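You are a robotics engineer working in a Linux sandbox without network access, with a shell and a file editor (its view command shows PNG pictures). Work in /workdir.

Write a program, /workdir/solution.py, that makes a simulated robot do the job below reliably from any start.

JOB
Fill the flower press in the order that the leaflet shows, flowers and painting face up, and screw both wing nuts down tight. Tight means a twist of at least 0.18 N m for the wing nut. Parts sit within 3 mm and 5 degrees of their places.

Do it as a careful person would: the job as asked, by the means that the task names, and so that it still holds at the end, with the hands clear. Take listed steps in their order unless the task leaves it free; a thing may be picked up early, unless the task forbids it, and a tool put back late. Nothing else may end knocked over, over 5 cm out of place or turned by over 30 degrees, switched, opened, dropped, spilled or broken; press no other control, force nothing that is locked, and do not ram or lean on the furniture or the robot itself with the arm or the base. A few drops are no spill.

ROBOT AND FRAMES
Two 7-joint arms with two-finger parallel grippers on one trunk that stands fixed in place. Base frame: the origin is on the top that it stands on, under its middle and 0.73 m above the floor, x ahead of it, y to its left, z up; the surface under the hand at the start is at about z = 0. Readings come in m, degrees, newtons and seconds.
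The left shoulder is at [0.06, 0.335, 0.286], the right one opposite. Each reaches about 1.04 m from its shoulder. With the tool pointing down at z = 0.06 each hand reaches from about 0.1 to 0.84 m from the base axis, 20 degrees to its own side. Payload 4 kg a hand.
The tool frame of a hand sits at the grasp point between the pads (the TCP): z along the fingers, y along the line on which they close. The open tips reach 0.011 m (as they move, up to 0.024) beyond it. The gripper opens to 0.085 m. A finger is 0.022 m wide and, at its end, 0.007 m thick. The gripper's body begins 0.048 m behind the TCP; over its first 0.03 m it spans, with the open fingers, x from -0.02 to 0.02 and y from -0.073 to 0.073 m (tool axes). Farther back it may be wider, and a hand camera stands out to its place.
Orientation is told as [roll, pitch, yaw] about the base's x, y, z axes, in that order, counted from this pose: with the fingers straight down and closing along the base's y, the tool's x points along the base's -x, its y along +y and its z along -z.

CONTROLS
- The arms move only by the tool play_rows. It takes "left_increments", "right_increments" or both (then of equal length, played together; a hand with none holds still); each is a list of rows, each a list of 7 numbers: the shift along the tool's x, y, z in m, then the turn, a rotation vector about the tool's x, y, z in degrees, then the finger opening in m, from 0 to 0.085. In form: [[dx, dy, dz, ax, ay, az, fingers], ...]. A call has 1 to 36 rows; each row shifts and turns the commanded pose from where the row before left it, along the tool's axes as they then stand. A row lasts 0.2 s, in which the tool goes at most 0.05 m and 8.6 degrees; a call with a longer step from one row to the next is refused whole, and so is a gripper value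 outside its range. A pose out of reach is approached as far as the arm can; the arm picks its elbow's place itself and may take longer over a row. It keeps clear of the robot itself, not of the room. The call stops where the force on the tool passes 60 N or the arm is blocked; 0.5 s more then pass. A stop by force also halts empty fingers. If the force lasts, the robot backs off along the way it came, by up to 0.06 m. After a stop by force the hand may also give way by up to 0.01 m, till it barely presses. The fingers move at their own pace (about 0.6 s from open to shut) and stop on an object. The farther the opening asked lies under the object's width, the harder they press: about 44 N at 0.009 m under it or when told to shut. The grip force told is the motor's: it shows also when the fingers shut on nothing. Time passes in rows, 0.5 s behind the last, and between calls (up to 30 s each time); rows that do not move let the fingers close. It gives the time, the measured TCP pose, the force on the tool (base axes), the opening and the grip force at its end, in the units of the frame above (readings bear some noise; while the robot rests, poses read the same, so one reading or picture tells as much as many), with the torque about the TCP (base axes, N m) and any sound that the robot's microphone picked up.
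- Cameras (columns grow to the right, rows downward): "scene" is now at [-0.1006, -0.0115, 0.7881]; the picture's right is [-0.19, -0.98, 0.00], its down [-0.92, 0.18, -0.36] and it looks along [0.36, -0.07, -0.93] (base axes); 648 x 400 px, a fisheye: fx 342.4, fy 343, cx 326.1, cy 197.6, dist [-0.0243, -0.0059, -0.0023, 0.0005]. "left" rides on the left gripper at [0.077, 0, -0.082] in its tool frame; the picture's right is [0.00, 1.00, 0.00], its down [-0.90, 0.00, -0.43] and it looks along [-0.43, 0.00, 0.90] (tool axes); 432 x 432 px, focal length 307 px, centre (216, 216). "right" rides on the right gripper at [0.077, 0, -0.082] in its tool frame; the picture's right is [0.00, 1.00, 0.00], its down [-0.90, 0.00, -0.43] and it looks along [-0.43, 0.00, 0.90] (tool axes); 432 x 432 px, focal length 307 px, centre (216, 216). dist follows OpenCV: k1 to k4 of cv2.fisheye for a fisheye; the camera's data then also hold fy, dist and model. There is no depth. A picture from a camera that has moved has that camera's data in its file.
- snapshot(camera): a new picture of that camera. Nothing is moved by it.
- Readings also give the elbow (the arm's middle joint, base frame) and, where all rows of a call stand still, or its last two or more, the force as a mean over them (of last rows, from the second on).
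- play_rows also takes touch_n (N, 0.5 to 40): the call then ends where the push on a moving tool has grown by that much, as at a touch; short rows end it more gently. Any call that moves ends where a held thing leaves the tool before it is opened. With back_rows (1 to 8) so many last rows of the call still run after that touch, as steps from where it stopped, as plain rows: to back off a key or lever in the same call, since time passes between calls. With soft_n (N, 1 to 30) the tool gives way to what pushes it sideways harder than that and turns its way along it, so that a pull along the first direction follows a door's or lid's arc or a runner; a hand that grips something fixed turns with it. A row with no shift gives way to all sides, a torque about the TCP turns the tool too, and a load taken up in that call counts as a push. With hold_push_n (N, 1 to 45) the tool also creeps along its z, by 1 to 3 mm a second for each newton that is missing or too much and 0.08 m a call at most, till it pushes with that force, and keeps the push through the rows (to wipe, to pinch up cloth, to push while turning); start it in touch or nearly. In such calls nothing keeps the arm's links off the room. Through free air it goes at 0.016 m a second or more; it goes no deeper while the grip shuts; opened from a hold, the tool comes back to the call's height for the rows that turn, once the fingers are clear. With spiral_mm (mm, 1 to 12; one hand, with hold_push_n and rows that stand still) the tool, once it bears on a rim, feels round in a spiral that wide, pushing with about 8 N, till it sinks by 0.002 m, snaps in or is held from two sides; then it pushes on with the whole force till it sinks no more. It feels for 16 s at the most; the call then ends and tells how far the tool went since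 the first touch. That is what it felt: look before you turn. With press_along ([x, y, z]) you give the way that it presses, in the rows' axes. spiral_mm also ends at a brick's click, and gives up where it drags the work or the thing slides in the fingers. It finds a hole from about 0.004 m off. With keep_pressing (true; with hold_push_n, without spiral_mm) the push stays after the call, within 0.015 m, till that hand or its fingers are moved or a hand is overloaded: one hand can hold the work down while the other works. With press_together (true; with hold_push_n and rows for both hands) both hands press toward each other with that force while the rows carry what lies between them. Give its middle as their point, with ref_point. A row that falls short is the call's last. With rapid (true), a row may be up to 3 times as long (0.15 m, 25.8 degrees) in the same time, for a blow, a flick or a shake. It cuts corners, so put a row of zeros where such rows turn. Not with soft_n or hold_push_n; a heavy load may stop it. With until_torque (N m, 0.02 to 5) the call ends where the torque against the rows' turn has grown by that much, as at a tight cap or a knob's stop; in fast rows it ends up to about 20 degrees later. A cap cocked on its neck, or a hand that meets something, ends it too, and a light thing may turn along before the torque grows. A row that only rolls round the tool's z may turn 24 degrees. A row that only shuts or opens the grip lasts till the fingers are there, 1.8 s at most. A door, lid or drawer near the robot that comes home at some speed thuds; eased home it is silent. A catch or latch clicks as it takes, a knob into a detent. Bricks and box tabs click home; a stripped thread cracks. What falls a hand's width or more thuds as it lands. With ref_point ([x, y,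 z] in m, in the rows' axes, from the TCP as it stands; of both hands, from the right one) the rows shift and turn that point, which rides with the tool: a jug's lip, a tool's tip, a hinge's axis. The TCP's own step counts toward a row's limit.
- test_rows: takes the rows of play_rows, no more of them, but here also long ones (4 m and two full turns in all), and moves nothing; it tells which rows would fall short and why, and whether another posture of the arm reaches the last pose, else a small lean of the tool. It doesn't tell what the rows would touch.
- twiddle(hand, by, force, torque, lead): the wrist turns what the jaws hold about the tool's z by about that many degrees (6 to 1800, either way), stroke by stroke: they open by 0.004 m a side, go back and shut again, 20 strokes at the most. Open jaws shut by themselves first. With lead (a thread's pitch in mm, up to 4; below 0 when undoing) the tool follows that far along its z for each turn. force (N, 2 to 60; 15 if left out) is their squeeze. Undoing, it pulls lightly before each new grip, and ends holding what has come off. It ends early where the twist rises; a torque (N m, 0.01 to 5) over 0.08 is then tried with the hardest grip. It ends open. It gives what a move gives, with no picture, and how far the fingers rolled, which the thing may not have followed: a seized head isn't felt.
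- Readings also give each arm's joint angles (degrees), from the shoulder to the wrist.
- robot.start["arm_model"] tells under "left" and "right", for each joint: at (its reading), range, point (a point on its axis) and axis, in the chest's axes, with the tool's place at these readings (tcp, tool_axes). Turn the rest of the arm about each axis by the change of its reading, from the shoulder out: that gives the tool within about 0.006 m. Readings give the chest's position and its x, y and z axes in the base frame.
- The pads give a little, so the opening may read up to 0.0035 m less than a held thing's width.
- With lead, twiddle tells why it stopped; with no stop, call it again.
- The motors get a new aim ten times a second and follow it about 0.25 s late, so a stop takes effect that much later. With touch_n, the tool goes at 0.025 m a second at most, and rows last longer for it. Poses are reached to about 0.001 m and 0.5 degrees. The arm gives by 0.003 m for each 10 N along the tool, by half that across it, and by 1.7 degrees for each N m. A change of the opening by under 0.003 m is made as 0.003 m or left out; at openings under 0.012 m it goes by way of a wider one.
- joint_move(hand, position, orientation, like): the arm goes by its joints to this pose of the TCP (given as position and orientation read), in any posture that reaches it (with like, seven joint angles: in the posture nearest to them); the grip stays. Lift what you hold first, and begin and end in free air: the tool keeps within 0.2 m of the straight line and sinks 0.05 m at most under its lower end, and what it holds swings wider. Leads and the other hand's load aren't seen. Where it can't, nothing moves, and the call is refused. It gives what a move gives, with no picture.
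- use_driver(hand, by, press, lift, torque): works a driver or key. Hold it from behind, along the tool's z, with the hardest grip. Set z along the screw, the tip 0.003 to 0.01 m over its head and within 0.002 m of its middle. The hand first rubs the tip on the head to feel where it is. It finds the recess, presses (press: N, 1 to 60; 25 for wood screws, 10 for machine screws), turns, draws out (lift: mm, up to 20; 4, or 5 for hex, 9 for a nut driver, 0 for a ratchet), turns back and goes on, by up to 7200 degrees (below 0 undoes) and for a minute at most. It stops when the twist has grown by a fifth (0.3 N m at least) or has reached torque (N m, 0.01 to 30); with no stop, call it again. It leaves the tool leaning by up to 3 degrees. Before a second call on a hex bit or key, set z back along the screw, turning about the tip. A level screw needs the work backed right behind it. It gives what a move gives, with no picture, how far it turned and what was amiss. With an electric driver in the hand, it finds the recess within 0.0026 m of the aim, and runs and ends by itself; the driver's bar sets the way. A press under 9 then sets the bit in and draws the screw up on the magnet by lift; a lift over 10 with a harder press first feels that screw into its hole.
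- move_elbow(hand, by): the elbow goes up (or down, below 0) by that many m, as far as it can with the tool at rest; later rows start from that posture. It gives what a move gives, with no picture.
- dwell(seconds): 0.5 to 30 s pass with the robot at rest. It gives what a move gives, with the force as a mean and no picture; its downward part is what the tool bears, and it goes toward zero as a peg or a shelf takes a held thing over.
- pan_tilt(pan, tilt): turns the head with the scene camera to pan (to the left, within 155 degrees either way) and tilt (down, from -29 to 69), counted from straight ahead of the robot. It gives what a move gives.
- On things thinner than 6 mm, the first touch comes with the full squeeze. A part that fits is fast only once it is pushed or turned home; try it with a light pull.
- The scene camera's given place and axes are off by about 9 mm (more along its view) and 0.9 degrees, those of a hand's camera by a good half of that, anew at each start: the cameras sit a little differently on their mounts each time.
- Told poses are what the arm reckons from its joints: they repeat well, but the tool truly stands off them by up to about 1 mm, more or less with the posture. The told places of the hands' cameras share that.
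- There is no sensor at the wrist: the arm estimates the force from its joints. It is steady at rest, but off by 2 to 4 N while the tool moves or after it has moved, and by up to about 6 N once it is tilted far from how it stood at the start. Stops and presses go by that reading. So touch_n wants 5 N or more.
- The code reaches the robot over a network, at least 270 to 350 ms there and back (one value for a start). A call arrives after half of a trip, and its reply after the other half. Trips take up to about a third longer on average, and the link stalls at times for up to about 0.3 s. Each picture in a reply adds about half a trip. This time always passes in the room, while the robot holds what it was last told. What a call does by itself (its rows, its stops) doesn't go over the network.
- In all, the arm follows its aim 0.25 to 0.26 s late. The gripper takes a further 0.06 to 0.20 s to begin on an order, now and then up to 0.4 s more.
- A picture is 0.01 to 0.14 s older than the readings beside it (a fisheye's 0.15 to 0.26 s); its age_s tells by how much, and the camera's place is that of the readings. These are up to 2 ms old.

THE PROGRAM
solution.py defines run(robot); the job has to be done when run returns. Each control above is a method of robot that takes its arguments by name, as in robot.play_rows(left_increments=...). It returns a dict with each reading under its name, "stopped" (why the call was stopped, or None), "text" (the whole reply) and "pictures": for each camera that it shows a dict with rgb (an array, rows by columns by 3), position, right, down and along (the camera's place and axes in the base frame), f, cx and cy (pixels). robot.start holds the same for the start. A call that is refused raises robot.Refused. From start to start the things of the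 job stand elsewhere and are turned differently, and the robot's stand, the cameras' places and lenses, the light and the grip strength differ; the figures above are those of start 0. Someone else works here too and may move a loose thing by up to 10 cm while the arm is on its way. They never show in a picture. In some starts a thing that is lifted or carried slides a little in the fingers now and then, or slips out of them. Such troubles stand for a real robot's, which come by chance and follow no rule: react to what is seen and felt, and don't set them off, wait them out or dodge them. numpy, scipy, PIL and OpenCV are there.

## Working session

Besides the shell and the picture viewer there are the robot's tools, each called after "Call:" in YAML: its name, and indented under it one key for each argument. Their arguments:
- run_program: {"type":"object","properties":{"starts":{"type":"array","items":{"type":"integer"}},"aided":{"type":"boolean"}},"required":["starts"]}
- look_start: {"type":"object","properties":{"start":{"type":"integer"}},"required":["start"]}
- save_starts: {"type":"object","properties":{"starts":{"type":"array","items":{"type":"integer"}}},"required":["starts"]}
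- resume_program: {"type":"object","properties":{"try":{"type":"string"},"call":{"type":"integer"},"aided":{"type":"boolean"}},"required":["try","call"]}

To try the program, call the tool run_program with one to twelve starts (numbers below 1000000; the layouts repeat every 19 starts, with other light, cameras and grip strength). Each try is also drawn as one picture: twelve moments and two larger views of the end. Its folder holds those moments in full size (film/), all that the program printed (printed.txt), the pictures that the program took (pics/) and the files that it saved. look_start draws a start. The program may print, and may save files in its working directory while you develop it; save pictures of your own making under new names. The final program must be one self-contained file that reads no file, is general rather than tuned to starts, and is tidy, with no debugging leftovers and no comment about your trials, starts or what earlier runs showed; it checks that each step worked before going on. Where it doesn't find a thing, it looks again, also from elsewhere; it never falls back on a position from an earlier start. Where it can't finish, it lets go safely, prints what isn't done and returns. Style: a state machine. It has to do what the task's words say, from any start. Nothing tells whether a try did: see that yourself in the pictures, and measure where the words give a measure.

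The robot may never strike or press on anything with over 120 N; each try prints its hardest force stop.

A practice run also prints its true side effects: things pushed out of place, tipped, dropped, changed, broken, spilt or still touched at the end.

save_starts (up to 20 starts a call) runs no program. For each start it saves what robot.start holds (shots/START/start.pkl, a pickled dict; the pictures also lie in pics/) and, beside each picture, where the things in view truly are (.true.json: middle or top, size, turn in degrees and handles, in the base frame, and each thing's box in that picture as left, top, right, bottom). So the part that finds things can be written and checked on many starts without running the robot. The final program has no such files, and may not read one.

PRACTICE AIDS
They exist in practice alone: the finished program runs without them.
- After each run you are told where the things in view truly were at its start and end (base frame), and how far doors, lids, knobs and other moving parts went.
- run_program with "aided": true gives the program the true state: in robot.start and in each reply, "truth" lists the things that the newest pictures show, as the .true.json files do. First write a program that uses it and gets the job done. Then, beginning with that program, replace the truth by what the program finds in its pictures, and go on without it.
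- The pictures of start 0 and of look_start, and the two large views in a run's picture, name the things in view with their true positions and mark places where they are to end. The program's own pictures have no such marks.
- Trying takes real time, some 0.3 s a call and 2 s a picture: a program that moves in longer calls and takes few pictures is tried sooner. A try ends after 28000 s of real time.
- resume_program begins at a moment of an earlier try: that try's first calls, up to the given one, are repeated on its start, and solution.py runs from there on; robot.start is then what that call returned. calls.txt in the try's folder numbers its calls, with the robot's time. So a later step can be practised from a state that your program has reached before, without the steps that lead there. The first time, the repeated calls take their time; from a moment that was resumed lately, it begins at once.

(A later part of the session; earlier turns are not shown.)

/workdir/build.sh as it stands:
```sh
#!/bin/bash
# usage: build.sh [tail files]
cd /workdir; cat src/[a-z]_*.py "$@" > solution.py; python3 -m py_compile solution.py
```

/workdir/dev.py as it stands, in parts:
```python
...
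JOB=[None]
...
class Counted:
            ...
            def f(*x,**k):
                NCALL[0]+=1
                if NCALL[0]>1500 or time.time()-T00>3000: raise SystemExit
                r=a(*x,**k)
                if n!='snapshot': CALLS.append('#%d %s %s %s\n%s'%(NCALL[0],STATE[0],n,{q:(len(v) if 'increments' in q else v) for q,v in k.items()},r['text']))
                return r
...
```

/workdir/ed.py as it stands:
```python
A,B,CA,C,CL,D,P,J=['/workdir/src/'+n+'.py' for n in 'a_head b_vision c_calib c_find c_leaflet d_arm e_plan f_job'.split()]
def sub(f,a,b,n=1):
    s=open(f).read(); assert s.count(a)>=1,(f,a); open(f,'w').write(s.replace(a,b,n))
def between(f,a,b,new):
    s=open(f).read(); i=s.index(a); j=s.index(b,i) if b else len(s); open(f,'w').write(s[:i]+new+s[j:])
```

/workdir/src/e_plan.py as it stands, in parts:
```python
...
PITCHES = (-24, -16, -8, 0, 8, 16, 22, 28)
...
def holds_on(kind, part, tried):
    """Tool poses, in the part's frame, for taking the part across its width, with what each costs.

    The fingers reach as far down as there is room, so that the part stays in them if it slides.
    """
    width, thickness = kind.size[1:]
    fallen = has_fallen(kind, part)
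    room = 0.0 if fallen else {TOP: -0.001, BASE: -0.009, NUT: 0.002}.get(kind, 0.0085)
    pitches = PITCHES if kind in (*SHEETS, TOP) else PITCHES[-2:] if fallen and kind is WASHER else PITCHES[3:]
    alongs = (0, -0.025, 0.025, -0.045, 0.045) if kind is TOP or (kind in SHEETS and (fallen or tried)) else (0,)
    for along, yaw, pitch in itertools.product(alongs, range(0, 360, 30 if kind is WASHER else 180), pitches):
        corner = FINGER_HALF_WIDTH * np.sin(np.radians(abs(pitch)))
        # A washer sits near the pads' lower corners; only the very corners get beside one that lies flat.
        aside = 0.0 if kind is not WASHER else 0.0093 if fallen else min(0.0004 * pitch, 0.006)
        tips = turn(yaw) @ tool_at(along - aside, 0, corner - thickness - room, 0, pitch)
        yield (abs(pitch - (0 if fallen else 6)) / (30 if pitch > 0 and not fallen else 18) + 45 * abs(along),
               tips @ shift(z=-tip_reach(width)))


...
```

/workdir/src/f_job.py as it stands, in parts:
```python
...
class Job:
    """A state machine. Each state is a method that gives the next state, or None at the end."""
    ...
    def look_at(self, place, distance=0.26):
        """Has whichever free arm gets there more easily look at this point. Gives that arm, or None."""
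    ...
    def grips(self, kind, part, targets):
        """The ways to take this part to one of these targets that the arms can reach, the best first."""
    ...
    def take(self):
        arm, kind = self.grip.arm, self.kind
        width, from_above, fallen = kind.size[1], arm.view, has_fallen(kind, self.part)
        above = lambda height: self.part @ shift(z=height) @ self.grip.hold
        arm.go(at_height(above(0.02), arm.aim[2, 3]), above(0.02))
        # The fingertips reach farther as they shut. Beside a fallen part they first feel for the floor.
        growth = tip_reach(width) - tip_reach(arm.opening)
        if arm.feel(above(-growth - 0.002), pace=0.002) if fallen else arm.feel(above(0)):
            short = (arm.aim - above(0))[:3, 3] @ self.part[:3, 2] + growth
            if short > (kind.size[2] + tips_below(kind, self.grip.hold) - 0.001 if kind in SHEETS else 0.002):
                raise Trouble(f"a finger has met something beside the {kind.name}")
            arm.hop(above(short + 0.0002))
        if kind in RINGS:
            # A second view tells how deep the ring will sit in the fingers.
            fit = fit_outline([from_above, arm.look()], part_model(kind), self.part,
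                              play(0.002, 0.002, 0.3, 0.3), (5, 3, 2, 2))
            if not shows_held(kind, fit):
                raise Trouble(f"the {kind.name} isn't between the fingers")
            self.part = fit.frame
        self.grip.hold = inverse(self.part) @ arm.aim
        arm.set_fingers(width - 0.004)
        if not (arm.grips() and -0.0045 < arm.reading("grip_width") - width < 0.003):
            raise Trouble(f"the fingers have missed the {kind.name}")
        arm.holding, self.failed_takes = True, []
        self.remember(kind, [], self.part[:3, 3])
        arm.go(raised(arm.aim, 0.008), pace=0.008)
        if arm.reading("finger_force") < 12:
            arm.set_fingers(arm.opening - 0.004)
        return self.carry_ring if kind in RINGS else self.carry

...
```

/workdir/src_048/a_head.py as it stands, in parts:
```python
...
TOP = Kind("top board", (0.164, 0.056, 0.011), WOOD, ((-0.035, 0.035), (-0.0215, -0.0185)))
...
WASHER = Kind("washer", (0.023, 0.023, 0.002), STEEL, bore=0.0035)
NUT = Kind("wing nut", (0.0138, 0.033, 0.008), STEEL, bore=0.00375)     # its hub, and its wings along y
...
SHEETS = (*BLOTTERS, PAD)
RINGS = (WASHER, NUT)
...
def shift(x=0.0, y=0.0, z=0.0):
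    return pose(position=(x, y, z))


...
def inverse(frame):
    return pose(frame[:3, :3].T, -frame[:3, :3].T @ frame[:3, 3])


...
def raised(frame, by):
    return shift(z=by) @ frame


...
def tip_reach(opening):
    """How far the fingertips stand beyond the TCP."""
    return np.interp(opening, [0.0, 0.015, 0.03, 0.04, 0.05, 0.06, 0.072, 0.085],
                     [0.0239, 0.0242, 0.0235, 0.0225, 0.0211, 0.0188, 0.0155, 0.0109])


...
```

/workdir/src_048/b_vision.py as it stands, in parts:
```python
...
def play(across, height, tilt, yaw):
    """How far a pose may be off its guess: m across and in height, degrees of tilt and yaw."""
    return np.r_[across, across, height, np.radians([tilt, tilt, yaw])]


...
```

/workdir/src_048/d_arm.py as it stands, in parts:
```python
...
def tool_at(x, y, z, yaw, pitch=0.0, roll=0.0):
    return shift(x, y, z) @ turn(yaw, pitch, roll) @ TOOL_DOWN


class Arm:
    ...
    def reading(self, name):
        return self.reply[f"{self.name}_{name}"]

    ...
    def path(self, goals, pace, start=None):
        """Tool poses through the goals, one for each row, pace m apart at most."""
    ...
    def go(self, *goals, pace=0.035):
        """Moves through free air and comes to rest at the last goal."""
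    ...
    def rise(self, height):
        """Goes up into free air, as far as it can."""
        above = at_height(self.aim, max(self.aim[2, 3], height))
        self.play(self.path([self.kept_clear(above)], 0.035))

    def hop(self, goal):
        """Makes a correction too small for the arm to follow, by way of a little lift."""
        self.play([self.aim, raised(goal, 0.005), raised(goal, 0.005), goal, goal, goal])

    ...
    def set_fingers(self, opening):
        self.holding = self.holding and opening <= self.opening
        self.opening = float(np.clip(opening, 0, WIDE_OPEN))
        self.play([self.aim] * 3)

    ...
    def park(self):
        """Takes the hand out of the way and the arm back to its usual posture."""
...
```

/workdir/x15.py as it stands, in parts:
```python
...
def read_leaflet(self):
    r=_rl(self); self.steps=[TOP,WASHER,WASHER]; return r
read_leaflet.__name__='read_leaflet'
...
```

```bash
cd /workdir && for s in 0 3 5 8 11 14; do echo "== $s"; grep -A200 -m1 DROP runs/050_start$s/notes.txt | grep -v "recover\|go_on\|check_room\|survey\|lay_down\|check_place\|carry_ring:" | cut -c1-190 | head -48; done
```

```text
== 0
DROP washer at [ 324.5 -278.   105. ] y12.8 s0.0
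203 c88 find_part [25:27] 
FOUND [ 322.  -314.5    3.8] y-0.0 s0.0  truth [('steel washer', [0.322, -0.313, 0.001], 70.0, 0, [0.0, 0.002])]
203 c89 plan [27:27] washer [ 322.  -314.5    3.8] y-0.0 s0.0 right pitch 22 cost 1.7
209 c94 approach [27:29] [ 322.2 -314.5    2.7] y-0.0 s0.0
!!! take: Trouble('the fingers have missed the washer')
219 c99 take [29:30] w 0.0196 f 0.0 hold [-0.   0.1 27.2] y119.9 s22.0
230 c107 find_part [30:32] 
FOUND [ 322.1 -314.6    3.8] y-0.0 s0.0  truth [('steel washer', [0.322, -0.313, 0.001], 70.0, 0, [0.0, 0.002])]
230 c108 plan [32:32] washer [ 322.1 -314.6    3.8] y-0.0 s0.0 right pitch 22 cost 1.7
237 c113 approach [32:34] [ 322.5 -314.6    2.9] y-0.0 s0.0
!!! take: Lost('the part has slipped out of the fingers')
246 c118 take [34:35] w 0.0192 f 0.0 hold [-0.6  0.6 23.4] y150.4 s22.1
262 c129 find_part [36:38] 
FOUND [ 322.6 -314.4    2.8] y-0.0 s0.0  truth [('steel washer', [0.322, -0.313, 0.001], 73.0, 0, [0.0, 0.002])]
262 c130 plan [38:38] washer [ 322.6 -314.4    2.8] y-0.0 s0.0 right pitch 22 cost 1.7
269 c135 approach [38:40] [ 322.7 -314.1    2.1] y-0.0 s0.0
!!! take: Trouble('the fingers have missed the washer')
279 c140 take [40:41] w 0.0192 f 0.1 hold [ 0.7 -0.3 26.2] y119.8 s22.1
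289 c148 find_part [41:43] 
FOUND [ 322.3 -314.3    3.4] y-0.0 s0.0  truth [('steel washer', [0.322, -0.313, 0.001], 73.0, 0, [0.0, 0.002])]
289 c149 plan [43:43] washer [ 322.3 -314.3    3.4] y-0.0 s0.0 right pitch 22 cost 1.7
296 c154 approach [43:45] [ 322.5 -314.1    2.2] y-0.0 s0.0
!!! take: Trouble('the fingers have missed the washer')
306 c159 take [45:46] w 0.0188 f 0.7 hold [-0.6 -0.2 25.5] y149.9 s22.1
318 c167 find_part [46:48] 
FOUND [ 322.4 -318.3    3.5] y-0.0 s0.0  truth [('steel washer', [0.322, -0.317, 0.001], 71.0, 0, [0.0, 0.002])]
318 c168 plan [48:48] washer [ 322.4 -318.3    3.5] y-0.0 s0.0 right pitch 22 cost 1.7
325 c173 approach [48:50] [ 322.2 -318.     2.1] y-0.0 s0.0
!!! take: Trouble('a finger has met something beside the washer')
330 c175 take [50:50] w 0.0372 f 0.5 hold [ 0.   0.4 24.2] y90.0 s22.0
340 c183 find_part [50:52] 
FOUND [ 321.8 -318.2    5.7] y-0.0 s0.0  truth [('steel washer', [0.322, -0.317, 0.001], 71.0, 0, [0.0, 0.002])]
345 c186 plan [52:52] washer [ 321.8 -318.2    5.7] y-0.0 s0.0 left pitch 22 cost 2.1
355 c191 approach [52:54] [ 321.8 -317.2    3.2] y0.0 s0.0
!!! take: Trouble('a finger has met something beside the washer')
361 c193 take [54:54] w 0.0368 f 0.0 hold [-0.2 -0.3 24.2] y-120.0 s22.0
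371 c197 finish [54:54] 
== 3
DROP washer at [356.   36.7 105. ] y-32.1 s0.0
202 c88 find_part [25:27] 
FOUND [354.6  36.7   3.3] y-0.0 s0.0  truth [('steel washer', [0.355, 0.036, 0.001], 76.0, 0, [0.0, 0.002])]
202 c89 plan [27:27] washer [354.6  36.7   3.3] y-0.0 s0.0 right pitch 22 cost 2.0
209 c94 approach [27:29] [354.9  36.8   2.9] y-0.0 s0.0
!!! take: Lost('the part has slipped out of the fingers')
218 c99 take [29:30] w 0.0147 f 0.0 hold [ 0.6 -0.4 22.6] y-179.9 s21.9
233 c110 find_part [31:33] 
FOUND [354.2  34.3   3.3] y-0.0 s0.0  truth [('steel washer', [0.354, 0.034, 0.001], 72.0, 0, [0.0, 0.002])]
233 c111 plan [33:33] washer [354.2  34.3   3.3] y-0.0 s0.0 right pitch 22 cost 2.0
239 c116 approach [33:35] [354.3  34.3   3.5] y-0.0 s0.0
249 c121 take [35:36] w 0.0213 f 18.4 hold [ 0.1 -0.2 22.9] y-179.9 s21.8
255 c126 carry_ring [36:38] [199.7 195.4  16.6] y-52.3 s0.0 hold [ 1.3  0.  22.9] y-180.0 s21.5
258 c128 line_up [38:39] hold [ 1.5  0.  22.9] y-179.9 s21.5 bore24/0.88 rim21/0.90
260 c130 thread [39:40] hold [ 1.4  0.  23. ] y-180.0 s21.5 bore24/0.75 rim21/1.00
277 c139 find_part [41:42] 
277 c140 plan [42:42] washer [423.9 370.7  23. ] y-0.0 s0.0 left pitch 8 cost 0.7
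281 c142 approach [42:43] [424. 371.  23.] y-0.0 s0.0
289 c147 take [43:44] w 0.0213 f 17.5 hold [ 0.2  0.5 14. ] y-150.0 s8.0
DROP washer at [333.2 200.9 105. ] y-44.8 s0.0
309 c162 find_part [45:47] 
FOUND [331.6 200.4   2.9] y0.0 s0.0  truth [('steel washer', [0.331, 0.201, 0.001], 51.0, 0, [0.0, 0.002])]
309 c163 plan [47:47] washer [331.6 200.4   2.9] y0.0 s0.0 left pitch 22 cost 1.6
315 c168 approach [47:49] [331.5 200.8   2.3] y-0.0 s0.0
!!! take: Trouble('the fingers have missed the washer')
326 c173 take [49:50] w 0.0196 f 0.9 hold [ 0.4 -0.5 23.9] y-179.9 s22.0
337 c181 find_part [50:52] 
FOUND [331.2 200.6   3.8] y-0.0 s0.0  truth [('steel washer', [0.33, 0.201, 0.001], 51.0, 0, [0.0, 0.002])]
337 c182 plan [52:52] washer [331.2 200.6   3.8] y-0.0 s0.0 left pitch 22 cost 1.6
343 c187 approach [52:54] [330.9 200.5   3.1] y0.0 s0.0
353 c192 take [54:55] w 0.0213 f 19.9 hold [-0.3 -0.3 22.7] y-150.4 s22.1
358 c197 carry_ring [55:57] [200.4 195.3  15.7] y-52.3 s0.0 hold [ 0.2  0.1 22.8] y-150.3 s21.4
363 c201 line_up [57:59] hold [-0.  -0.  22.9] y-150.2 s21.0 bore24/0.79 rim23/0.91
365 c203 thread [59:60] hold [-0.3 -0.3 23. ] y-150.3 s20.4 bore24/0.83 rim23/0.74
376 c209 finish [61:61] 
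== 5
DROP washer at [364.2 -51.6 105. ] y16.3 s0.0
205 c88 find_part [25:27] 
FOUND [363.5 -54.    4.3] y0.0 s0.0  truth [('steel washer', [0.363, -0.054, 0.001], 100.0, 0, [0.0, 0.002])]
205 c89 plan [27:27] washer [363.5 -54.    4.3] y0.0 s0.0 right pitch 22 cost 1.9
211 c94 approach [27:29] [363.2 -54.    3.2] y-0.0 s0.0
!!! take: Lost('the part has slipped out of the fingers')
222 c99 take [29:30] w 0.0191 f 0.0 hold [-0.4  0.6 23.1] y180.0 s22.0
237 c110 find_part [31:33] 
FOUND [362.4 -50.    3. ] y-0.0 s0.0  truth [('steel washer', [0.363, -0.05, 0.001], 103.0, 0, [0.0, 0.002])]
237 c111 plan [33:33] washer [362.4 -50.    3. ] y-0.0 s0.0 right pitch 22 cost 1.9
243 c116 approach [33:35] [362.5 -49.9   3. ] y-0.0 s0.0
!!! take: Lost('the part has slipped out of the fingers')
253 c121 take [35:36] w 0.0188 f 0.0 hold [-0.4 -0.3 22.7] y-179.9 s22.1
268 c132 find_part [37:39] 
FOUND [361.4 -47.2   3. ] y0.0 s0.0  truth [('steel washer', [0.362, -0.047, 0.001], 107.0, 0, [0.0, 0.002])]
268 c133 plan [39:39] washer [361.4 -47.2   3. ] y0.0 s0.0 right pitch 22 cost 1.9
274 c138 approach [39:41] [361.2 -47.1   2.3] y-0.0 s0.0
286 c144 take [41:42] w 0.0211 f 18.0 hold [-0.9  0.1 23.1] y-179.8 s22.1
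292 c149 carry_ring [42:44] [194.9  59.8  15.9] y-19.4 s0.0 hold [ 0.2 -0.1 23.2] y-179.8 s21.7
297 c153 line_up [44:46] hold [ 0.2 -0.1 23.2] y-179.8 s21.6 bore24/0.92 rim22/1.00
299 c155 thread [46:47] hold [ 0.2 -0.2 23.2] y-179.8 s21.6 bore24/0.67 rim23/1.00
310 c162 find_part [48:49] 
318 c165 plan [49:49] washer [471.7 108.2  23. ] y-0.0 s0.0 left pitch 8 cost 0.8
325 c168 approach [49:50] [473.5 108.6  23. ] y-0.0 s0.0
333 c173 take [50:51] w 0.0228 f 17.8 hold [-0.1 -0.6 14.1] y-179.7 s8.0
DROP washer at [417.3  93.4 105. ] y-7.7 s0.0
353 c188 find_part [52:54] 
FOUND [416.3  93.4   3.1] y-0.0 s0.0  truth [('steel washer', [0.415, 0.093, 0.001], 71.0, 0, [0.0, 0.002])]
353 c189 plan [54:54] washer [416.3  93.4   3.1] y-0.0 s0.0 left pitch 22 cost 1.8
360 c194 approach [54:56] [416.3  93.6   2.4] y-0.0 s0.0
370 c199 take [56:57] w 0.0211 f 17.7 hold [-1.1 -0.1 22.7] y-179.9 s22.0
375 c204 carry_ring [57:59] [196.8  60.1  15.5] y-19.2 s0.0 hold [ 0.3  0.  22.7] y-179.9 s21.6
380 c208 line_up [59:61] hold [-0.   0.  22.8] y-179.9 s21.2 bore24/0.92 rim22/0.91
383 c210 thread [61:62] hold [-0.2 -0.  22.8] y-180.0 s20.9 bore24/0.79 rim23/1.00
395 c216 finish [63:63] 
== 8
DROP washer at [ 366.6 -199.2  105. ] y25.5 s0.0
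227 c101 find_part [29:31] 
FOUND [ 366.3 -198.8    4.3] y-0.0 s0.0  truth [('steel washer', [0.366, -0.2, 0.001], 77.0, 0, [0.0, 0.002])]
227 c102 plan [31:31] washer [ 366.3 -198.8    4.3] y-0.0 s0.0 right pitch 22 cost 1.8
239 c107 approach [31:33] [ 366.7 -200.     4.3] y-0.0 s0.0
!!! take: Lost('the part has slipped out of the fingers')
248 c112 take [33:34] w 0.0192 f 0.1 hold [-0.4 -0.9 23. ] y180.0 s21.9
264 c123 find_part [35:37] 
FOUND [ 366.6 -200.     4.5] y-0.0 s0.0  truth [('steel washer', [0.365, -0.201, 0.001], 75.0, 0, [0.0, 0.002])]
264 c124 plan [37:37] washer [ 366.6 -200.     4.5] y-0.0 s0.0 right pitch 22 cost 1.8
270 c129 approach [37:39] [ 366.7 -200.4    3.5] y-0.0 s0.0
!!! take: Trouble('the fingers have missed the washer')
278 c133 take [39:40] w 0.0189 f 0.3 hold [-0.3  0.5 21.4] y-179.9 s21.9
289 c141 find_part [40:42] 
FOUND [ 447.4 -156.     3.8] y0.0 s0.0  truth [('steel washer', [0.446, -0.156, 0.001], 75.0, 0, [0.0, 0.002])]
289 c142 plan [42:42] washer [ 447.4 -156.     3.8] y0.0 s0.0 right pitch 22 cost 1.9
296 c147 approach [42:44] [ 447.4 -156.1    3.4] y-0.0 s0.0
!!! take: Lost('the part has slipped out of the fingers')
305 c152 take [44:45] w 0.0196 f 0.0 hold [-0.7 -0.4 22.7] y-179.9 s22.0
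323 c163 find_part [46:47] 
323 c164 plan [47:47] washer [434.9 166.2  23. ] y-0.0 s0.0 left pitch 8 cost 0.7
328 c166 approach [47:48] [435.  165.7  23. ] y-0.0 s0.0
336 c171 take [48:49] w 0.0211 f 17.4 hold [ 0.5  0.2 13.9] y179.8 s7.9
DROP washer at [431.3 131.4 105. ] y-5.0 s0.0
356 c186 find_part [50:52] 
FOUND [434.5 108.3   3.9] y-0.0 s0.0  truth [('steel washer', [0.435, 0.107, 0.001], -22.0, 180, [0.0, 0.002])]
356 c187 plan [52:52] washer [434.5 108.3   3.9] y-0.0 s0.0 left pitch 22 cost 1.8
363 c192 approach [52:54] [434.4 107.5   2.3] y-0.0 s0.0
373 c197 take [54:55] w 0.0211 f 17.3 hold [-0.2 -0.7 22.8] y179.7 s21.9
379 c202 carry_ring [55:57] [279.3 -12.4  15.8] y10.2 s0.0 hold [ 0.8 -0.4 23. ] y179.7 s21.2
384 c206 line_up [57:59] hold [ 0.3 -0.5 23.1] y179.7 s20.5 bore24/0.83 rim23/0.96
386 c208 thread [59:60] hold [ 0.3 -0.5 23.1] y179.7 s20.2 bore24/0.67 rim23/0.96
398 c214 finish [61:61] 
== 11
DROP washer at [ 412.2 -168.7  105. ] y11.2 s0.0
221 c93 find_part [25:27] 
FOUND [ 412.5 -168.2    3.4] y0.0 s0.0  truth [('steel washer', [0.412, -0.168, 0.001], 83.0, 0, [0.0, 0.002])]
221 c94 plan [27:27] washer [ 412.5 -168.2    3.4] y0.0 s0.0 right pitch 22 cost 1.9
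228 c99 approach [27:29] [ 412.5 -168.5    3. ] y-0.0 s0.0
!!! take: Trouble('the fingers have missed the washer')
238 c104 take [29:30] w 0.0196 f 0.5 hold [ 0.5 -0.3 24.5] y-180.0 s22.1
249 c112 find_part [30:32] 
FOUND [ 412.5 -168.8    4.8] y-0.0 s0.0  truth [('steel washer', [0.412, -0.169, 0.001], 84.0, 0, [0.0, 0.002])]
249 c113 plan [32:32] washer [ 412.5 -168.8    4.8] y-0.0 s0.0 right pitch 22 cost 1.9
260 c118 approach [32:34] [ 412.1 -168.5    3.3] y-0.0 s0.0
271 c123 take [34:35] w 0.0212 f 18.1 hold [ 1.8  0.  23.4] y-30.4 s22.2
277 c128 carry_ring [35:37] [311.7  -3.5  14.9] y164.4 s0.0 hold [ 0.9 -0.7 23.5] y-30.4 s21.5
282 c132 line_up [37:39] hold [ 0.9 -0.6 23.6] y-30.3 s21.6 bore24/0.92 rim24/0.83
284 c134 thread [39:40] hold [ 1.1 -0.9 23.6] y-30.3 s21.3 bore24/0.71 rim24/0.92
294 c141 find_part [41:42] 
303 c144 plan [42:42] washer [480.4 204.7  23. ] y-0.0 s0.0 left pitch 8 cost 0.8
308 c146 approach [42:43] [480.  204.3  23. ] y-0.0 s0.0
316 c151 take [43:44] w 0.0224 f 18.6 hold [ 0.1 -0.  14.4] y-179.8 s8.4
DROP washer at [469.3 141.6 105. ] y-5.2 s0.0
337 c166 find_part [45:47] 
FOUND [468.9 141.2   2.3] y-0.0 s0.0  truth [('steel washer', [0.469, 0.141, 0.001], 54.0, 0, [0.0, 0.002])]
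337 c167 plan [47:47] washer [468.9 141.2   2.3] y-0.0 s0.0 left pitch 22 cost 1.9
344 c172 approach [47:49] [468.9 141.1   3.4] y-0.0 s0.0
!!! take: Trouble('the fingers have missed the washer')
353 c176 take [49:50] w 0.0192 f 0.1 hold [-0.1 -0.3 22.1] y179.8 s22.0
364 c184 find_part [50:52] 
FOUND [469.  144.8   2.2] y-0.0 s0.0  truth [('steel washer', [0.469, 0.145, 0.001], 58.0, 0, [0.0, 0.002])]
364 c185 plan [52:52] washer [469.  144.8   2.2] y-0.0 s0.0 left pitch 22 cost 1.9
371 c190 approach [52:54] [469.1 144.9   1.8] y-0.0 s0.0
381 c195 take [54:55] w 0.0212 f 19.2 hold [-0.3  0.5 22.9] y-149.8 s21.8
387 c200 carry_ring [55:57] [311.5  -3.1  15.7] y164.6 s0.0 hold [ 0.8  0.6 23. ] y-149.7 s21.3
390 c202 line_up [57:58] hold [ 0.8  0.7 23. ] y-149.8 s21.3 bore24/0.88 rim24/0.88
392 c204 thread [58:59] hold [ 0.8  0.7 23. ] y-149.8 s21.3 bore24/0.62 rim24/1.00
404 c210 finish [60:60] 
== 14
DROP washer at [ 313.4 -206.2  105. ] y129.8 s0.0
230 c95 find_part [26:28] 
FOUND [ 313.7 -206.8    4. ] y-0.0 s0.0  truth [('steel washer', [0.313, -0.207, 0.001], -173.0, 0, [0.0, 0.002])]
230 c96 plan [28:28] washer [ 313.7 -206.8    4. ] y-0.0 s0.0 right pitch 22 cost 1.7
237 c101 approach [28:30] [ 313.9 -206.2    2.3] y-0.0 s0.0
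!!! take: Trouble('the fingers have missed the washer')
247 c106 take [30:31] w 0.0184 f 0.1 hold [-0.6  0.1 24.9] y179.8 s21.9
259 c114 find_part [31:33] 
FOUND [ 313.4 -204.6    2.8] y-0.0 s0.0  truth [('steel washer', [0.313, -0.205, 0.001], -170.0, 0, [0.0, 0.002])]
259 c115 plan [33:33] washer [ 313.4 -204.6    2.8] y-0.0 s0.0 right pitch 22 cost 1.7
266 c120 approach [33:35] [ 313.5 -204.3    2.7] y-0.0 s0.0
277 c126 take [35:36] w 0.0212 f 17.8 hold [-0.5  0.8 24.2] y119.8 s22.0
285 c131 carry_ring [36:38] [ 177.1 -180.3   16. ] y169.4 s0.0 hold [-0.6  0.8 24.3] y119.8 s21.9
297 c141 line_up [38:43] hold [-0.9  0.7 24.3] y120.0 s21.9 bore24/0.62 rim24/0.92
!!! thread: Trouble("the washer has met a bolt's tip")
299 c143 thread [43:44] hold [-0.9  0.9 24.3] y120.0 s21.7 bore24/0.96 rim24/0.96
305 c149 carry_ring [44:46] [ 177.1 -180.4   16.3] y169.4 s0.0 hold [-1.   0.8 24.3] y120.1 s21.7
320 c161 line_up [46:52] hold [-1.   0.6 24.3] y120.2 s22.0 bore24/0.79 rim24/0.96
322 c163 thread [52:53] hold [-1.   0.6 24.3] y120.2 s22.0 bore24/0.83 rim24/0.88
334 c171 find_part [54:55] 
341 c174 plan [55:55] washer [491.8  20.4  23. ] y-0.0 s0.0 left pitch 8 cost 0.9
348 c177 approach [55:56] [491.4  20.8  23. ] y-0.0 s0.0
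356 c182 take [56:57] w 0.0212 f 18.8 hold [ 0.2 -0.2 14.7] y179.9 s8.3
DROP washer at [465.    3.4 105. ] y2.4 s0.0
378 c197 find_part [58:60] 
FOUND [446.9  10.4   2.9] y0.0 s0.0  truth [('steel washer', [0.446, 0.01, 0.001], 57.0, 180, [0.0, 0.002])]
378 c198 plan [60:60] washer [446.9  10.4   2.9] y0.0 s0.0 left pitch 22 cost 2.0
385 c203 approach [60:62] [446.5  10.5   2.2] y-0.0 s0.0
!!! take: Trouble('the fingers have missed the washer')
394 c207 take [62:63] w 0.0192 f 0.0 hold [ 0.4 -0.6 22.9] y-180.0 s21.8
406 c215 find_part [63:65] 
FOUND [447.   14.6   2.8] y-0.0 s0.0  truth [('steel washer', [0.447, 0.014, 0.001], 57.0, 180, [0.0, 0.002])]
406 c216 plan [65:65] washer [447.   14.6   2.8] y-0.0 s0.0 left pitch 22 cost 2.0
412 c221 approach [65:67] [446.7  14.8   2.2] y-0.0 s0.0
422 c226 take [67:68] w 0.0212 f 17.3 hold [-0.9 -0.8 23.1] y-149.9 s22.0
429 c231 carry_ring [68:70] [ 177.7 -180.3   15.4] y169.6 s0.0 hold [-0.2 -0.2 23.2] y-149.9 s21.4
432 c233 line_up [70:71] hold [-0.3 -0.4 23.2] y-149.8 s21.1 bore24/1.00 rim23/0.96
433 c235 thread [71:72] hold [-0.4 -0.3 23.2] y-149.8 s20.9 bore24/0.62 rim23/0.96
447 c241 finish [73:73] 
```

```bash
cd /workdir && cat > tk.py <<'E'
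import re,sys
for r in sys.argv[1:]:
    T=open(f'runs/{r}/replies.txt').read().split('\n#')
    print('==',r); on=False; last=0
    for t in T:
        m=re.match(r'#?(\d+) (\w+) (\w+) (\{.*\})',t)
        if not m or m[2]!='take': continue
        h='left' if 'left_inc' in m[4] else 'right'
        g=lambda n:re.search(h+'_'+n+r': (.*)',t)[1]
        z=eval(g('position')); 
        if z[2]>0.05 or abs(eval(g('orientation'))[0])+abs(eval(g('orientation'))[1])<15: continue
        if int(m[1])>last+4: print()
        last=int(m[1])
        print(' | %s%s z%.1f F%.0f w%.1f f%.0f%s'%(m[1],'T' if 'touch' in m[4] else '',z[2]*1e3,eval(g('force'))[2],float(g('grip_width'))*1e3,float(g('finger_force')),' STOP' if 'touch' in t.split('\n',1)[1] else ''),end='')
    print()
E
python3 tk.py 050_start{0,3,5,8,11,14}
```

```text
== 050_start0Traceback (most recent call last):
  File "/workdir/tk.py", line 10, in <module>
    z=eval(g('position'));
           ~^^^^^^^^^^^^
  File "/workdir/tk.py", line 9, in <lambda>
    g=lambda n:re.search(h+'_'+n+r': (.*)',t)[1]
               ~~~~~~~~~~~~~~~~~~~~~~~~~~~~~~^^^
TypeError: 'NoneType' object is not subscriptable
```

```bash
cd /workdir && grep -A22 "^#9[5-7] " runs/050_start0/replies.txt | cut -c1-200 | head -50
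```

```text
#95 take play_rows {'right_increments': 7}
time: 211.6
left_position: [0.3297, 0.6206, 0.2594]
left_orientation: [-0.2, 0.0, 86.6]
left_force: [1.3, -1.1, -0.5]
left_mean force: [1.27, -1.05, -0.62]
left_moment: [-0.01, 0.23, -0.03]
left_grip_width: 0.0853
left_finger_force: 0.1
left_joint angles: [-25.5, 15.3, 28.2, 99.3, -8.0, 67.2, 149.4]
left_elbow: [0.16, 0.3852, 0.6912]
right_position: [0.3214, -0.3135, 0.0467]
right_orientation: [0.1, 22.1, -60.1]
right_force: [-1.8, 0.5, 0.8]
right_mean force: [-1.73, 0.67, -0.33]
right_moment: [-0.11, -0.23, -0.28]
right_grip_width: 0.0377
right_finger_force: 0.2
right_joint angles: [-13.7, 34.2, 1.9, 128.6, -28.3, 36.8, 160.9]
right_elbow: [0.2891, -0.3911, 0.6339]
right joints allow a turn about the tool's z of: [360.0, -130.0]
chest position: [0.0, -0.0002, 0.2859]
chest axes: [[1.0, 0.0, 0.0], [0.0, 1.0, 0.0], [0.0, 0.0, 1.0]]
--
#96 take play_rows {'right_increments': 13, 'touch_n': 6.0}
time: 214.9
left_position: [0.3297, 0.6206, 0.2595]
left_orientation: [-0.2, 0.0, 86.6]
left_force: [1.3, -1.1, -0.6]
left_moment: [0.0, 0.24, -0.04]
left_grip_width: 0.0853
left_finger_force: 0.0
left_joint angles: [-25.5, 15.3, 28.2, 99.3, -8.0, 67.2, 149.4]
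left_elbow: [0.16, 0.3852, 0.6912]
right_position: [0.3224, -0.3139, 0.0278]
right_orientation: [0.1, 22.1, -60.1]
right_force: [0.5, 0.8, 1.9]
right_moment: [-0.01, -0.12, -0.24]
right_grip_width: 0.0377
right_finger_force: 0.1
right_joint angles: [-19.2, 37.8, -5.5, 128.5, -23.9, 31.8, 156.6]
right_elbow: [0.3011, -0.4199, 0.6189]
right joints allow a turn about the tool's z of: [360.0, -120.0]
chest position: [0.0, -0.0002, 0.2859]
chest axes: [[1.0, 0.0, 0.0], [0.0, 1.0, 0.0], [0.0, 0.0, 1.0]]
head pan, tilt: [-0.1, 53.9]
stopped in row 13 (right hand): the force on the tool changed by as much as was asked; the commanded pose now lies on the row's line, as far along as the tool got
#97 take play_rows {'right_increments': 5}
time: 216.8
left_position: [0.3297, 0.6206, 0.2595]
```

```bash
cd /workdir && sed -i "s/if not m or m\[2\]!='take': continue/if not m or m[2]!='take' or m[3]!='play_rows': continue/; s/' STOP' if 'touch' in t.split('\\\\n',1)\[1\]/' STOP' if 'stopped in' in t/" tk.py && python3 tk.py 050_start{0,3,5,8,11,14}
```

```text
== 050_start0

 | 95 z46.7 F1 w37.7 f0 | 96T z27.8 F2 w37.7 f0 STOP | 97 z29.2 F-1 w37.7 f0 | 99 z29.2 F-1 w19.6 f0
 | 114 z47.4 F-0 w37.2 f0 | 115T z25.1 F4 w37.2 f0 | 117 z26.4 F6 w21.1 f16 | 118 z32.1 F0 w19.2 f0 STOP
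 | 136 z47.3 F-1 w37.2 f0 | 137T z26.3 F1 w37.2 f0 STOP | 138 z27.9 F1 w37.2 f0 | 140 z28.0 F-1 w19.2 f0
 | 155 z45.8 F-1 w36.8 f0 | 156T z25.2 F0 w36.8 f0 STOP | 157 z26.8 F0 w36.8 f0 | 159 z28.7 F3 w18.8 f1
 | 174 z46.9 F-0 w37.2 f0 | 175T z36.9 F1 w37.2 f0 STOP
 | 192 z47.8 F-0 w36.8 f0 | 193T z36.7 F0 w36.8 f0 STOP
== 050_start3

 | 95 z46.1 F3 w37.1 f0 | 96T z25.6 F6 w37.1 f0 | 98 z27.0 F10 w21.3 f17 | 99 z31.4 F1 w14.7 f0 STOP
 | 117 z47.3 F1 w37.1 f0 | 118T z25.4 F5 w37.1 f0 | 120 z26.9 F7 w21.3 f18 | 121 z31.9 F0 w21.3 f18
 | 169 z46.9 F2 w37.1 f0 | 170T z25.1 F4 w37.1 f0 STOP | 171 z26.4 F2 w37.1 f0 | 173 z27.6 F4 w19.6 f1
 | 188 z47.1 F1 w36.7 f0 | 189T z25.4 F6 w36.7 f0 | 191 z26.4 F7 w21.3 f20 | 192 z32.1 F-0 w21.3 f20
== 050_start5

 | 95 z47.7 F-0 w37.3 f0 | 96T z25.2 F2 w37.6 f0 | 98 z26.5 F4 w21.5 f18 | 99 z32.4 F-1 w19.1 f0 STOP
 | 117 z47.1 F1 w37.3 f0 | 118T z25.3 F4 w37.3 f0 | 120 z26.4 F6 w21.5 f18 | 121 z31.4 F-1 w18.8 f0 STOP
 | 139 z45.9 F0 w36.3 f0 | 140T z25.3 F6 w37.0 f0 | 142 z26.5 F7 w21.1 f18 | 143 z30.3 F0 w21.1 f18 | 144 z33.8 F1 w21.1 f18
 | 195 z47.5 F2 w37.6 f0 | 196T z25.2 F5 w37.6 f0 | 198 z26.5 F8 w21.1 f18 | 199 z31.8 F2 w21.1 f18
== 050_start8

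 | 108 z48.0 F-0 w37.4 f0 | 109T z25.5 F1 w37.4 f0 | 111 z26.7 F6 w21.1 f17 | 112 z32.8 F1 w19.2 f0 STOP
 | 130 z48.2 F2 w36.6 f0 | 131T z25.6 F3 w36.6 f0 | 133 z26.8 F7 w18.9 f0
 | 148 z47.3 F3 w37.4 f0 | 149T z25.7 F5 w37.7 f0 | 151 z26.8 F9 w21.1 f18 | 152 z31.4 F1 w19.6 f0 STOP
 | 193 z46.7 F-1 w37.4 f0 | 194T z25.4 F3 w37.4 f0 | 196 z26.6 F5 w21.1 f18 | 197 z31.3 F-0 w21.1 f17
== 050_start11

 | 100 z46.4 F1 w37.2 f0 | 101T z25.2 F2 w37.2 f0 STOP | 102 z26.5 F1 w37.2 f0 | 104 z27.7 F2 w19.6 f0
 | 119 z47.9 F2 w37.2 f0 | 120T z25.0 F4 w37.2 f0 | 122 z26.3 F8 w21.2 f18 | 123 z31.9 F0 w21.2 f18
 | 173 z48.3 F-0 w37.2 f0 | 174T z25.2 F1 w37.2 f0 | 176 z28.2 F1 w19.2 f0 STOP
 | 191 z46.5 F0 w36.8 f0 | 192T z25.1 F3 w36.8 f0 | 194 z26.3 F4 w21.2 f19 | 195 z31.3 F-0 w21.2 f19
== 050_start14

 | 77T z38.6 F0 w37.2 f0 | 79 z38.7 F0 w22.0 f19 | 80 z46.8 F-0 w22.0 f19
 | 102 z45.6 F0 w36.9 f0 | 103T z25.2 F0 w36.9 f0 STOP | 104 z26.6 F0 w36.9 f0 | 106 z27.8 F4 w18.4 f0
 | 121 z46.2 F0 w37.2 f0 | 122T z25.1 F2 w37.2 f0 STOP | 123 z26.3 F0 w37.2 f0 | 125 z26.3 F0 w21.2 f18 | 126 z34.0 F-0 w21.2 f18
 | 204 z45.8 F-1 w37.6 f0 | 205T z25.0 F4 w37.6 f0 | 207 z28.1 F2 w19.2 f0 STOP
 | 222 z47.0 F-1 w36.9 f0 | 223T z25.3 F2 w36.9 f0 | 225 z26.1 F4 w21.2 f18 | 226 z32.2 F-1 w21.2 f17
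```

```bash
cd /workdir && cat > x16.py <<'E'

def run(robot):
    c=Counted(robot); JOB[0]=j=Job(c); a=j.arms[0]; j.arms[1].park()
    c.pan_tilt(pan=20,tilt=54)
    def truth(name,cam=None):
        for cam in ('left','scene'):
            T=robot.snapshot(camera=cam)['truth']; T=T['things'] if isinstance(T,dict) else T
            out=[t for t in T if name in t['name'] and t['centre'][1]>0]
            if out: return out[0]
    def rd(): return 'z%.1f F%.0f w%.1f'%(a.reading('position')[2]*1e3,a.reading('force')[2],a.reading('grip_width')*1e3)
    def slow(T,p=.005): a.play(a.path([T],p)+[T]*3)
    p=[.377,.096]; a.opening=.037; yaw=17
    a.go(tool_at(*p,.12,yaw)); a.go(tool_at(*p,.0365,yaw)); a.set_fingers(.019); a.go(tool_at(*p,.12,yaw))
    p=[.42,.28]; a.go(tool_at(*p,.12,yaw)); a.go(tool_at(*p,.026,yaw)); a.set_fingers(.04); a.go(tool_at(*p,.1,yaw))
    t=truth('washer'); p=t['centre'][:2]; yaw=0
    for pitch in (22,32,42):
      def tool(p,z,off=0):
        t=tool_at(p[0]+off,p[1],z,yaw,pitch)
        return max([t@shift(s*.011,0,-tip_reach(.023)) for s in(-1,1)],key=lambda f:f[2,3])
      for op in (.029,.037):
       for dz in (0,-.0015):
        o='p%d op%.0f dz%.1f:'%(pitch,op*1e3,dz*1e3)
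        for off in (-.0015,0,.0015):
         try:
          a.opening=op; a.go(tool(p,.05)); t=truth('washer')
          if t: p=t['centre'][:2]
          a.go(tool(p,.012,off)); slow(tool(p,dz,off)); a.set_fingers(.019); o+=' | '+rd()
          slow(tool(p,.03,off),.008); o+=' OK ' if a.grips() else ' -- '
          slow(tool(p,.002,off)); a.set_fingers(.034)
         except Trouble as e: o+=str(e)
        print(o)
    a.go(tool(p,.1))
E
./build.sh dev.py x16.py
```

```text
(no output)
```

Call:
run_program:
  starts: [0]
  aided: true

```text
start 0: the program ran to its end; ended at 526 s after 309 calls; force stops 0; side effects: none; picture: runs/051_start0/film.png
truly, at the start (base frame, m): flower press base middle [0.294, -0.053, 0.034], turned 75.0 degrees; daisy blotter middle [0.222, 0.18, 0.018], turned -10.0 degrees; corrugated pad middle [0.246, -0.199, 0.018], turned -5.0 degrees; fern blotter middle [0.249, 0.337, 0.018], turned -10.0 degrees; corrugated pad middle [0.239, -0.279, 0.018], turned -5.0 degrees; pansy blotter middle [0.208, 0.101, 0.018], turned -10.0 degrees; corrugated pad middle [0.232, -0.358, 0.018], turned -5.0 degrees; poppy blotter middle [0.235, 0.258, 0.018], turned -10.0 degrees; corrugated pad middle [0.225, -0.438, 0.018], turned -5.0 degrees; painted top board middle [0.425, -0.031, 0.006], turned 93.0 degrees; steel washer middle [0.377, 0.096, 0.022], turned 107.0 degrees; steel washer middle [0.362, -0.328, 0.022], turned 124.0 degrees; wing nut middle [0.359, 0.153, 0.03], turned 107.0 degrees; wing nut middle [0.395, -0.378, 0.03], turned 124.0 degrees; peg block middle [0.368, 0.125, 0.013], turned -73.0 degrees; leaflet middle [0.62, -0.113, 0.133], turned -88.0 degrees
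truly, at the end (base frame, m): flower press base middle [0.294, -0.053, 0.034], turned 75.0 degrees; daisy blotter middle [0.222, 0.18, 0.018], turned -10.0 degrees; corrugated pad middle [0.246, -0.199, 0.018], turned -5.0 degrees; fern blotter middle [0.249, 0.337, 0.018], turned -10.0 degrees; corrugated pad middle [0.239, -0.279, 0.018], turned -5.0 degrees; pansy blotter middle [0.208, 0.101, 0.018], turned -10.0 degrees; corrugated pad middle [0.232, -0.358, 0.018], turned -5.0 degrees; poppy blotter middle [0.235, 0.258, 0.018], turned -10.0 degrees; corrugated pad middle [0.225, -0.438, 0.018], turned -5.0 degrees; painted top board middle [0.425, -0.031, 0.006], turned 93.0 degrees; steel washer middle [0.393, 0.27, 0.001], turned -158.0 degrees; steel washer middle [0.362, -0.328, 0.022], turned 124.0 degrees; wing nut middle [0.359, 0.153, 0.03], turned 107.0 degrees; peg block middle [0.368, 0.125, 0.013], turned -73.0 degrees; drying rest middle [0.228, 0.219, 0.008], turned -100.0 degrees; rim ring middle [0.363, -0.675, 0.007], turned -90.0 degrees
p22 op29 dz0.0: | z26.2 F2 w21.1 OK  | z27.5 F2 w20.0 --  | z28.0 F-0 w19.2 -- 
p22 op29 dz-1.5: | z26.4 F1 w21.1 OK  | z26.2 F6 w21.1 OK  | z26.3 F6 w21.1 OK 
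p22 op37 dz0.0: | z26.2 F0 w21.1 OK  | z26.6 F-1 w20.9 --  | z26.6 F1 w21.1 OK 
p22 op37 dz-1.5: | z26.4 F4 w21.1 OK  | z26.5 F2 w21.1 OK  | z26.5 F3 w21.1 OK 
p32 op29 dz0.0: | z27.7 F2 w19.2 --  | z26.2 F3 w21.1 OK  | z26.0 F3 w21.1 OK 
p32 op29 dz-1.5: | z26.2 F6 w21.1 OK  | z26.0 F7 w21.1 OK  | z26.1 F6 w21.1 OK 
p32 op37 dz0.0: | z26.1 F4 w21.1 OK  | z26.1 F6 w21.1 OK  | z26.3 F4 w21.1 OK 
p32 op37 dz-1.5: | z26.1 F6 w21.1 OK  | z26.4 F4 w21.1 OK  | z26.4 F3 w21.1 OK 
p42 op29 dz0.0: | z25.3 F2 w21.1 OK  | z25.2 F2 w21.1 OK  | z25.3 F1 w21.1 OK 
p42 op29 dz-1.5: | z25.4 F5 w21.1 OK  | z25.2 F4 w21.1 OK  | z25.0 F6 w21.1 OK 
p42 op37 dz0.0: | z25.2 F2 w21.1 OK  | z25.4 F-0 w21.1 OK  | z25.4 F2 w21.1 OK 
p42 op37 dz-1.5: | z25.0 F7 w21.1 OK  | z25.0 F5 w21.1 OK  | z25.1 F5 w21.1 OK
```

```bash
cd /workdir && python3 - <<'E'
from ed import *
sub(P,'''    pitches = PITCHES if kind in (*SHEETS, TOP) else PITCHES[-2:] if fallen and kind is WASHER else PITCHES[3:]
''','''    pitches = PITCHES if kind in (*SHEETS, TOP) else (32, 40) if fallen and kind is WASHER else PITCHES[3:]
''')
sub(P,'0.0093 if fallen else','0.0088 if fallen else')
sub(J,'''            arm.hop(above(short + 0.0002))
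        if kind in RINGS:
''','''            arm.hop(above(short + 0.0002))
        pressed = fallen and kind is WASHER
        if pressed:
            # Unless the fingertips bear on the floor, they ride up onto it.
            arm.play([arm.aim] + [above(-0.0035)] * 3)
        if kind in RINGS:
''')
sub(J,'''        self.grip.hold = inverse(self.part) @ arm.aim
''','''        self.grip.hold = inverse(self.part) @ raised(arm.aim, growth * pressed)
''')
E
sed -i 's/self.steps=\[TOP,WASHER,WASHER\]/self.steps=[TOP,WASHER,WASHER,NUT,NUT]/' x15.py
cat >> x15.py <<'E'
_co=Job.carry_ring
def carry_ring(self):
    try: return _co(self)
    except Lost:
        if self.kind is not NUT: raise
        a=self.grip.arm; p=(a.aim@inverse(self.grip.hold))[:3,3]; p[2]=.01; a.set_fingers(.085); a.rise(.15)
        self.look_at(p); t=a.robot.r.snapshot(camera='left' if not self.arms[0].parked else 'right').get('truth')
        t=t.get('things') if isinstance(t,dict) else t
        NOTES.append('LANDED %s'%[(x.get('centre'),x.get('yaw'),x.get('tilt'),x.get('foot_top_z')) for x in t if 'nut' in x['name']])
        self.steps.pop(0); self.bare[NUT].remove(self.grip.bolt)
        return self.next_step if self.steps else None
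carry_ring.__name__='carry_ring'
Job.carry_ring=carry_ring
E
./build.sh dev.py x15.py
```

```text
(no output)
```

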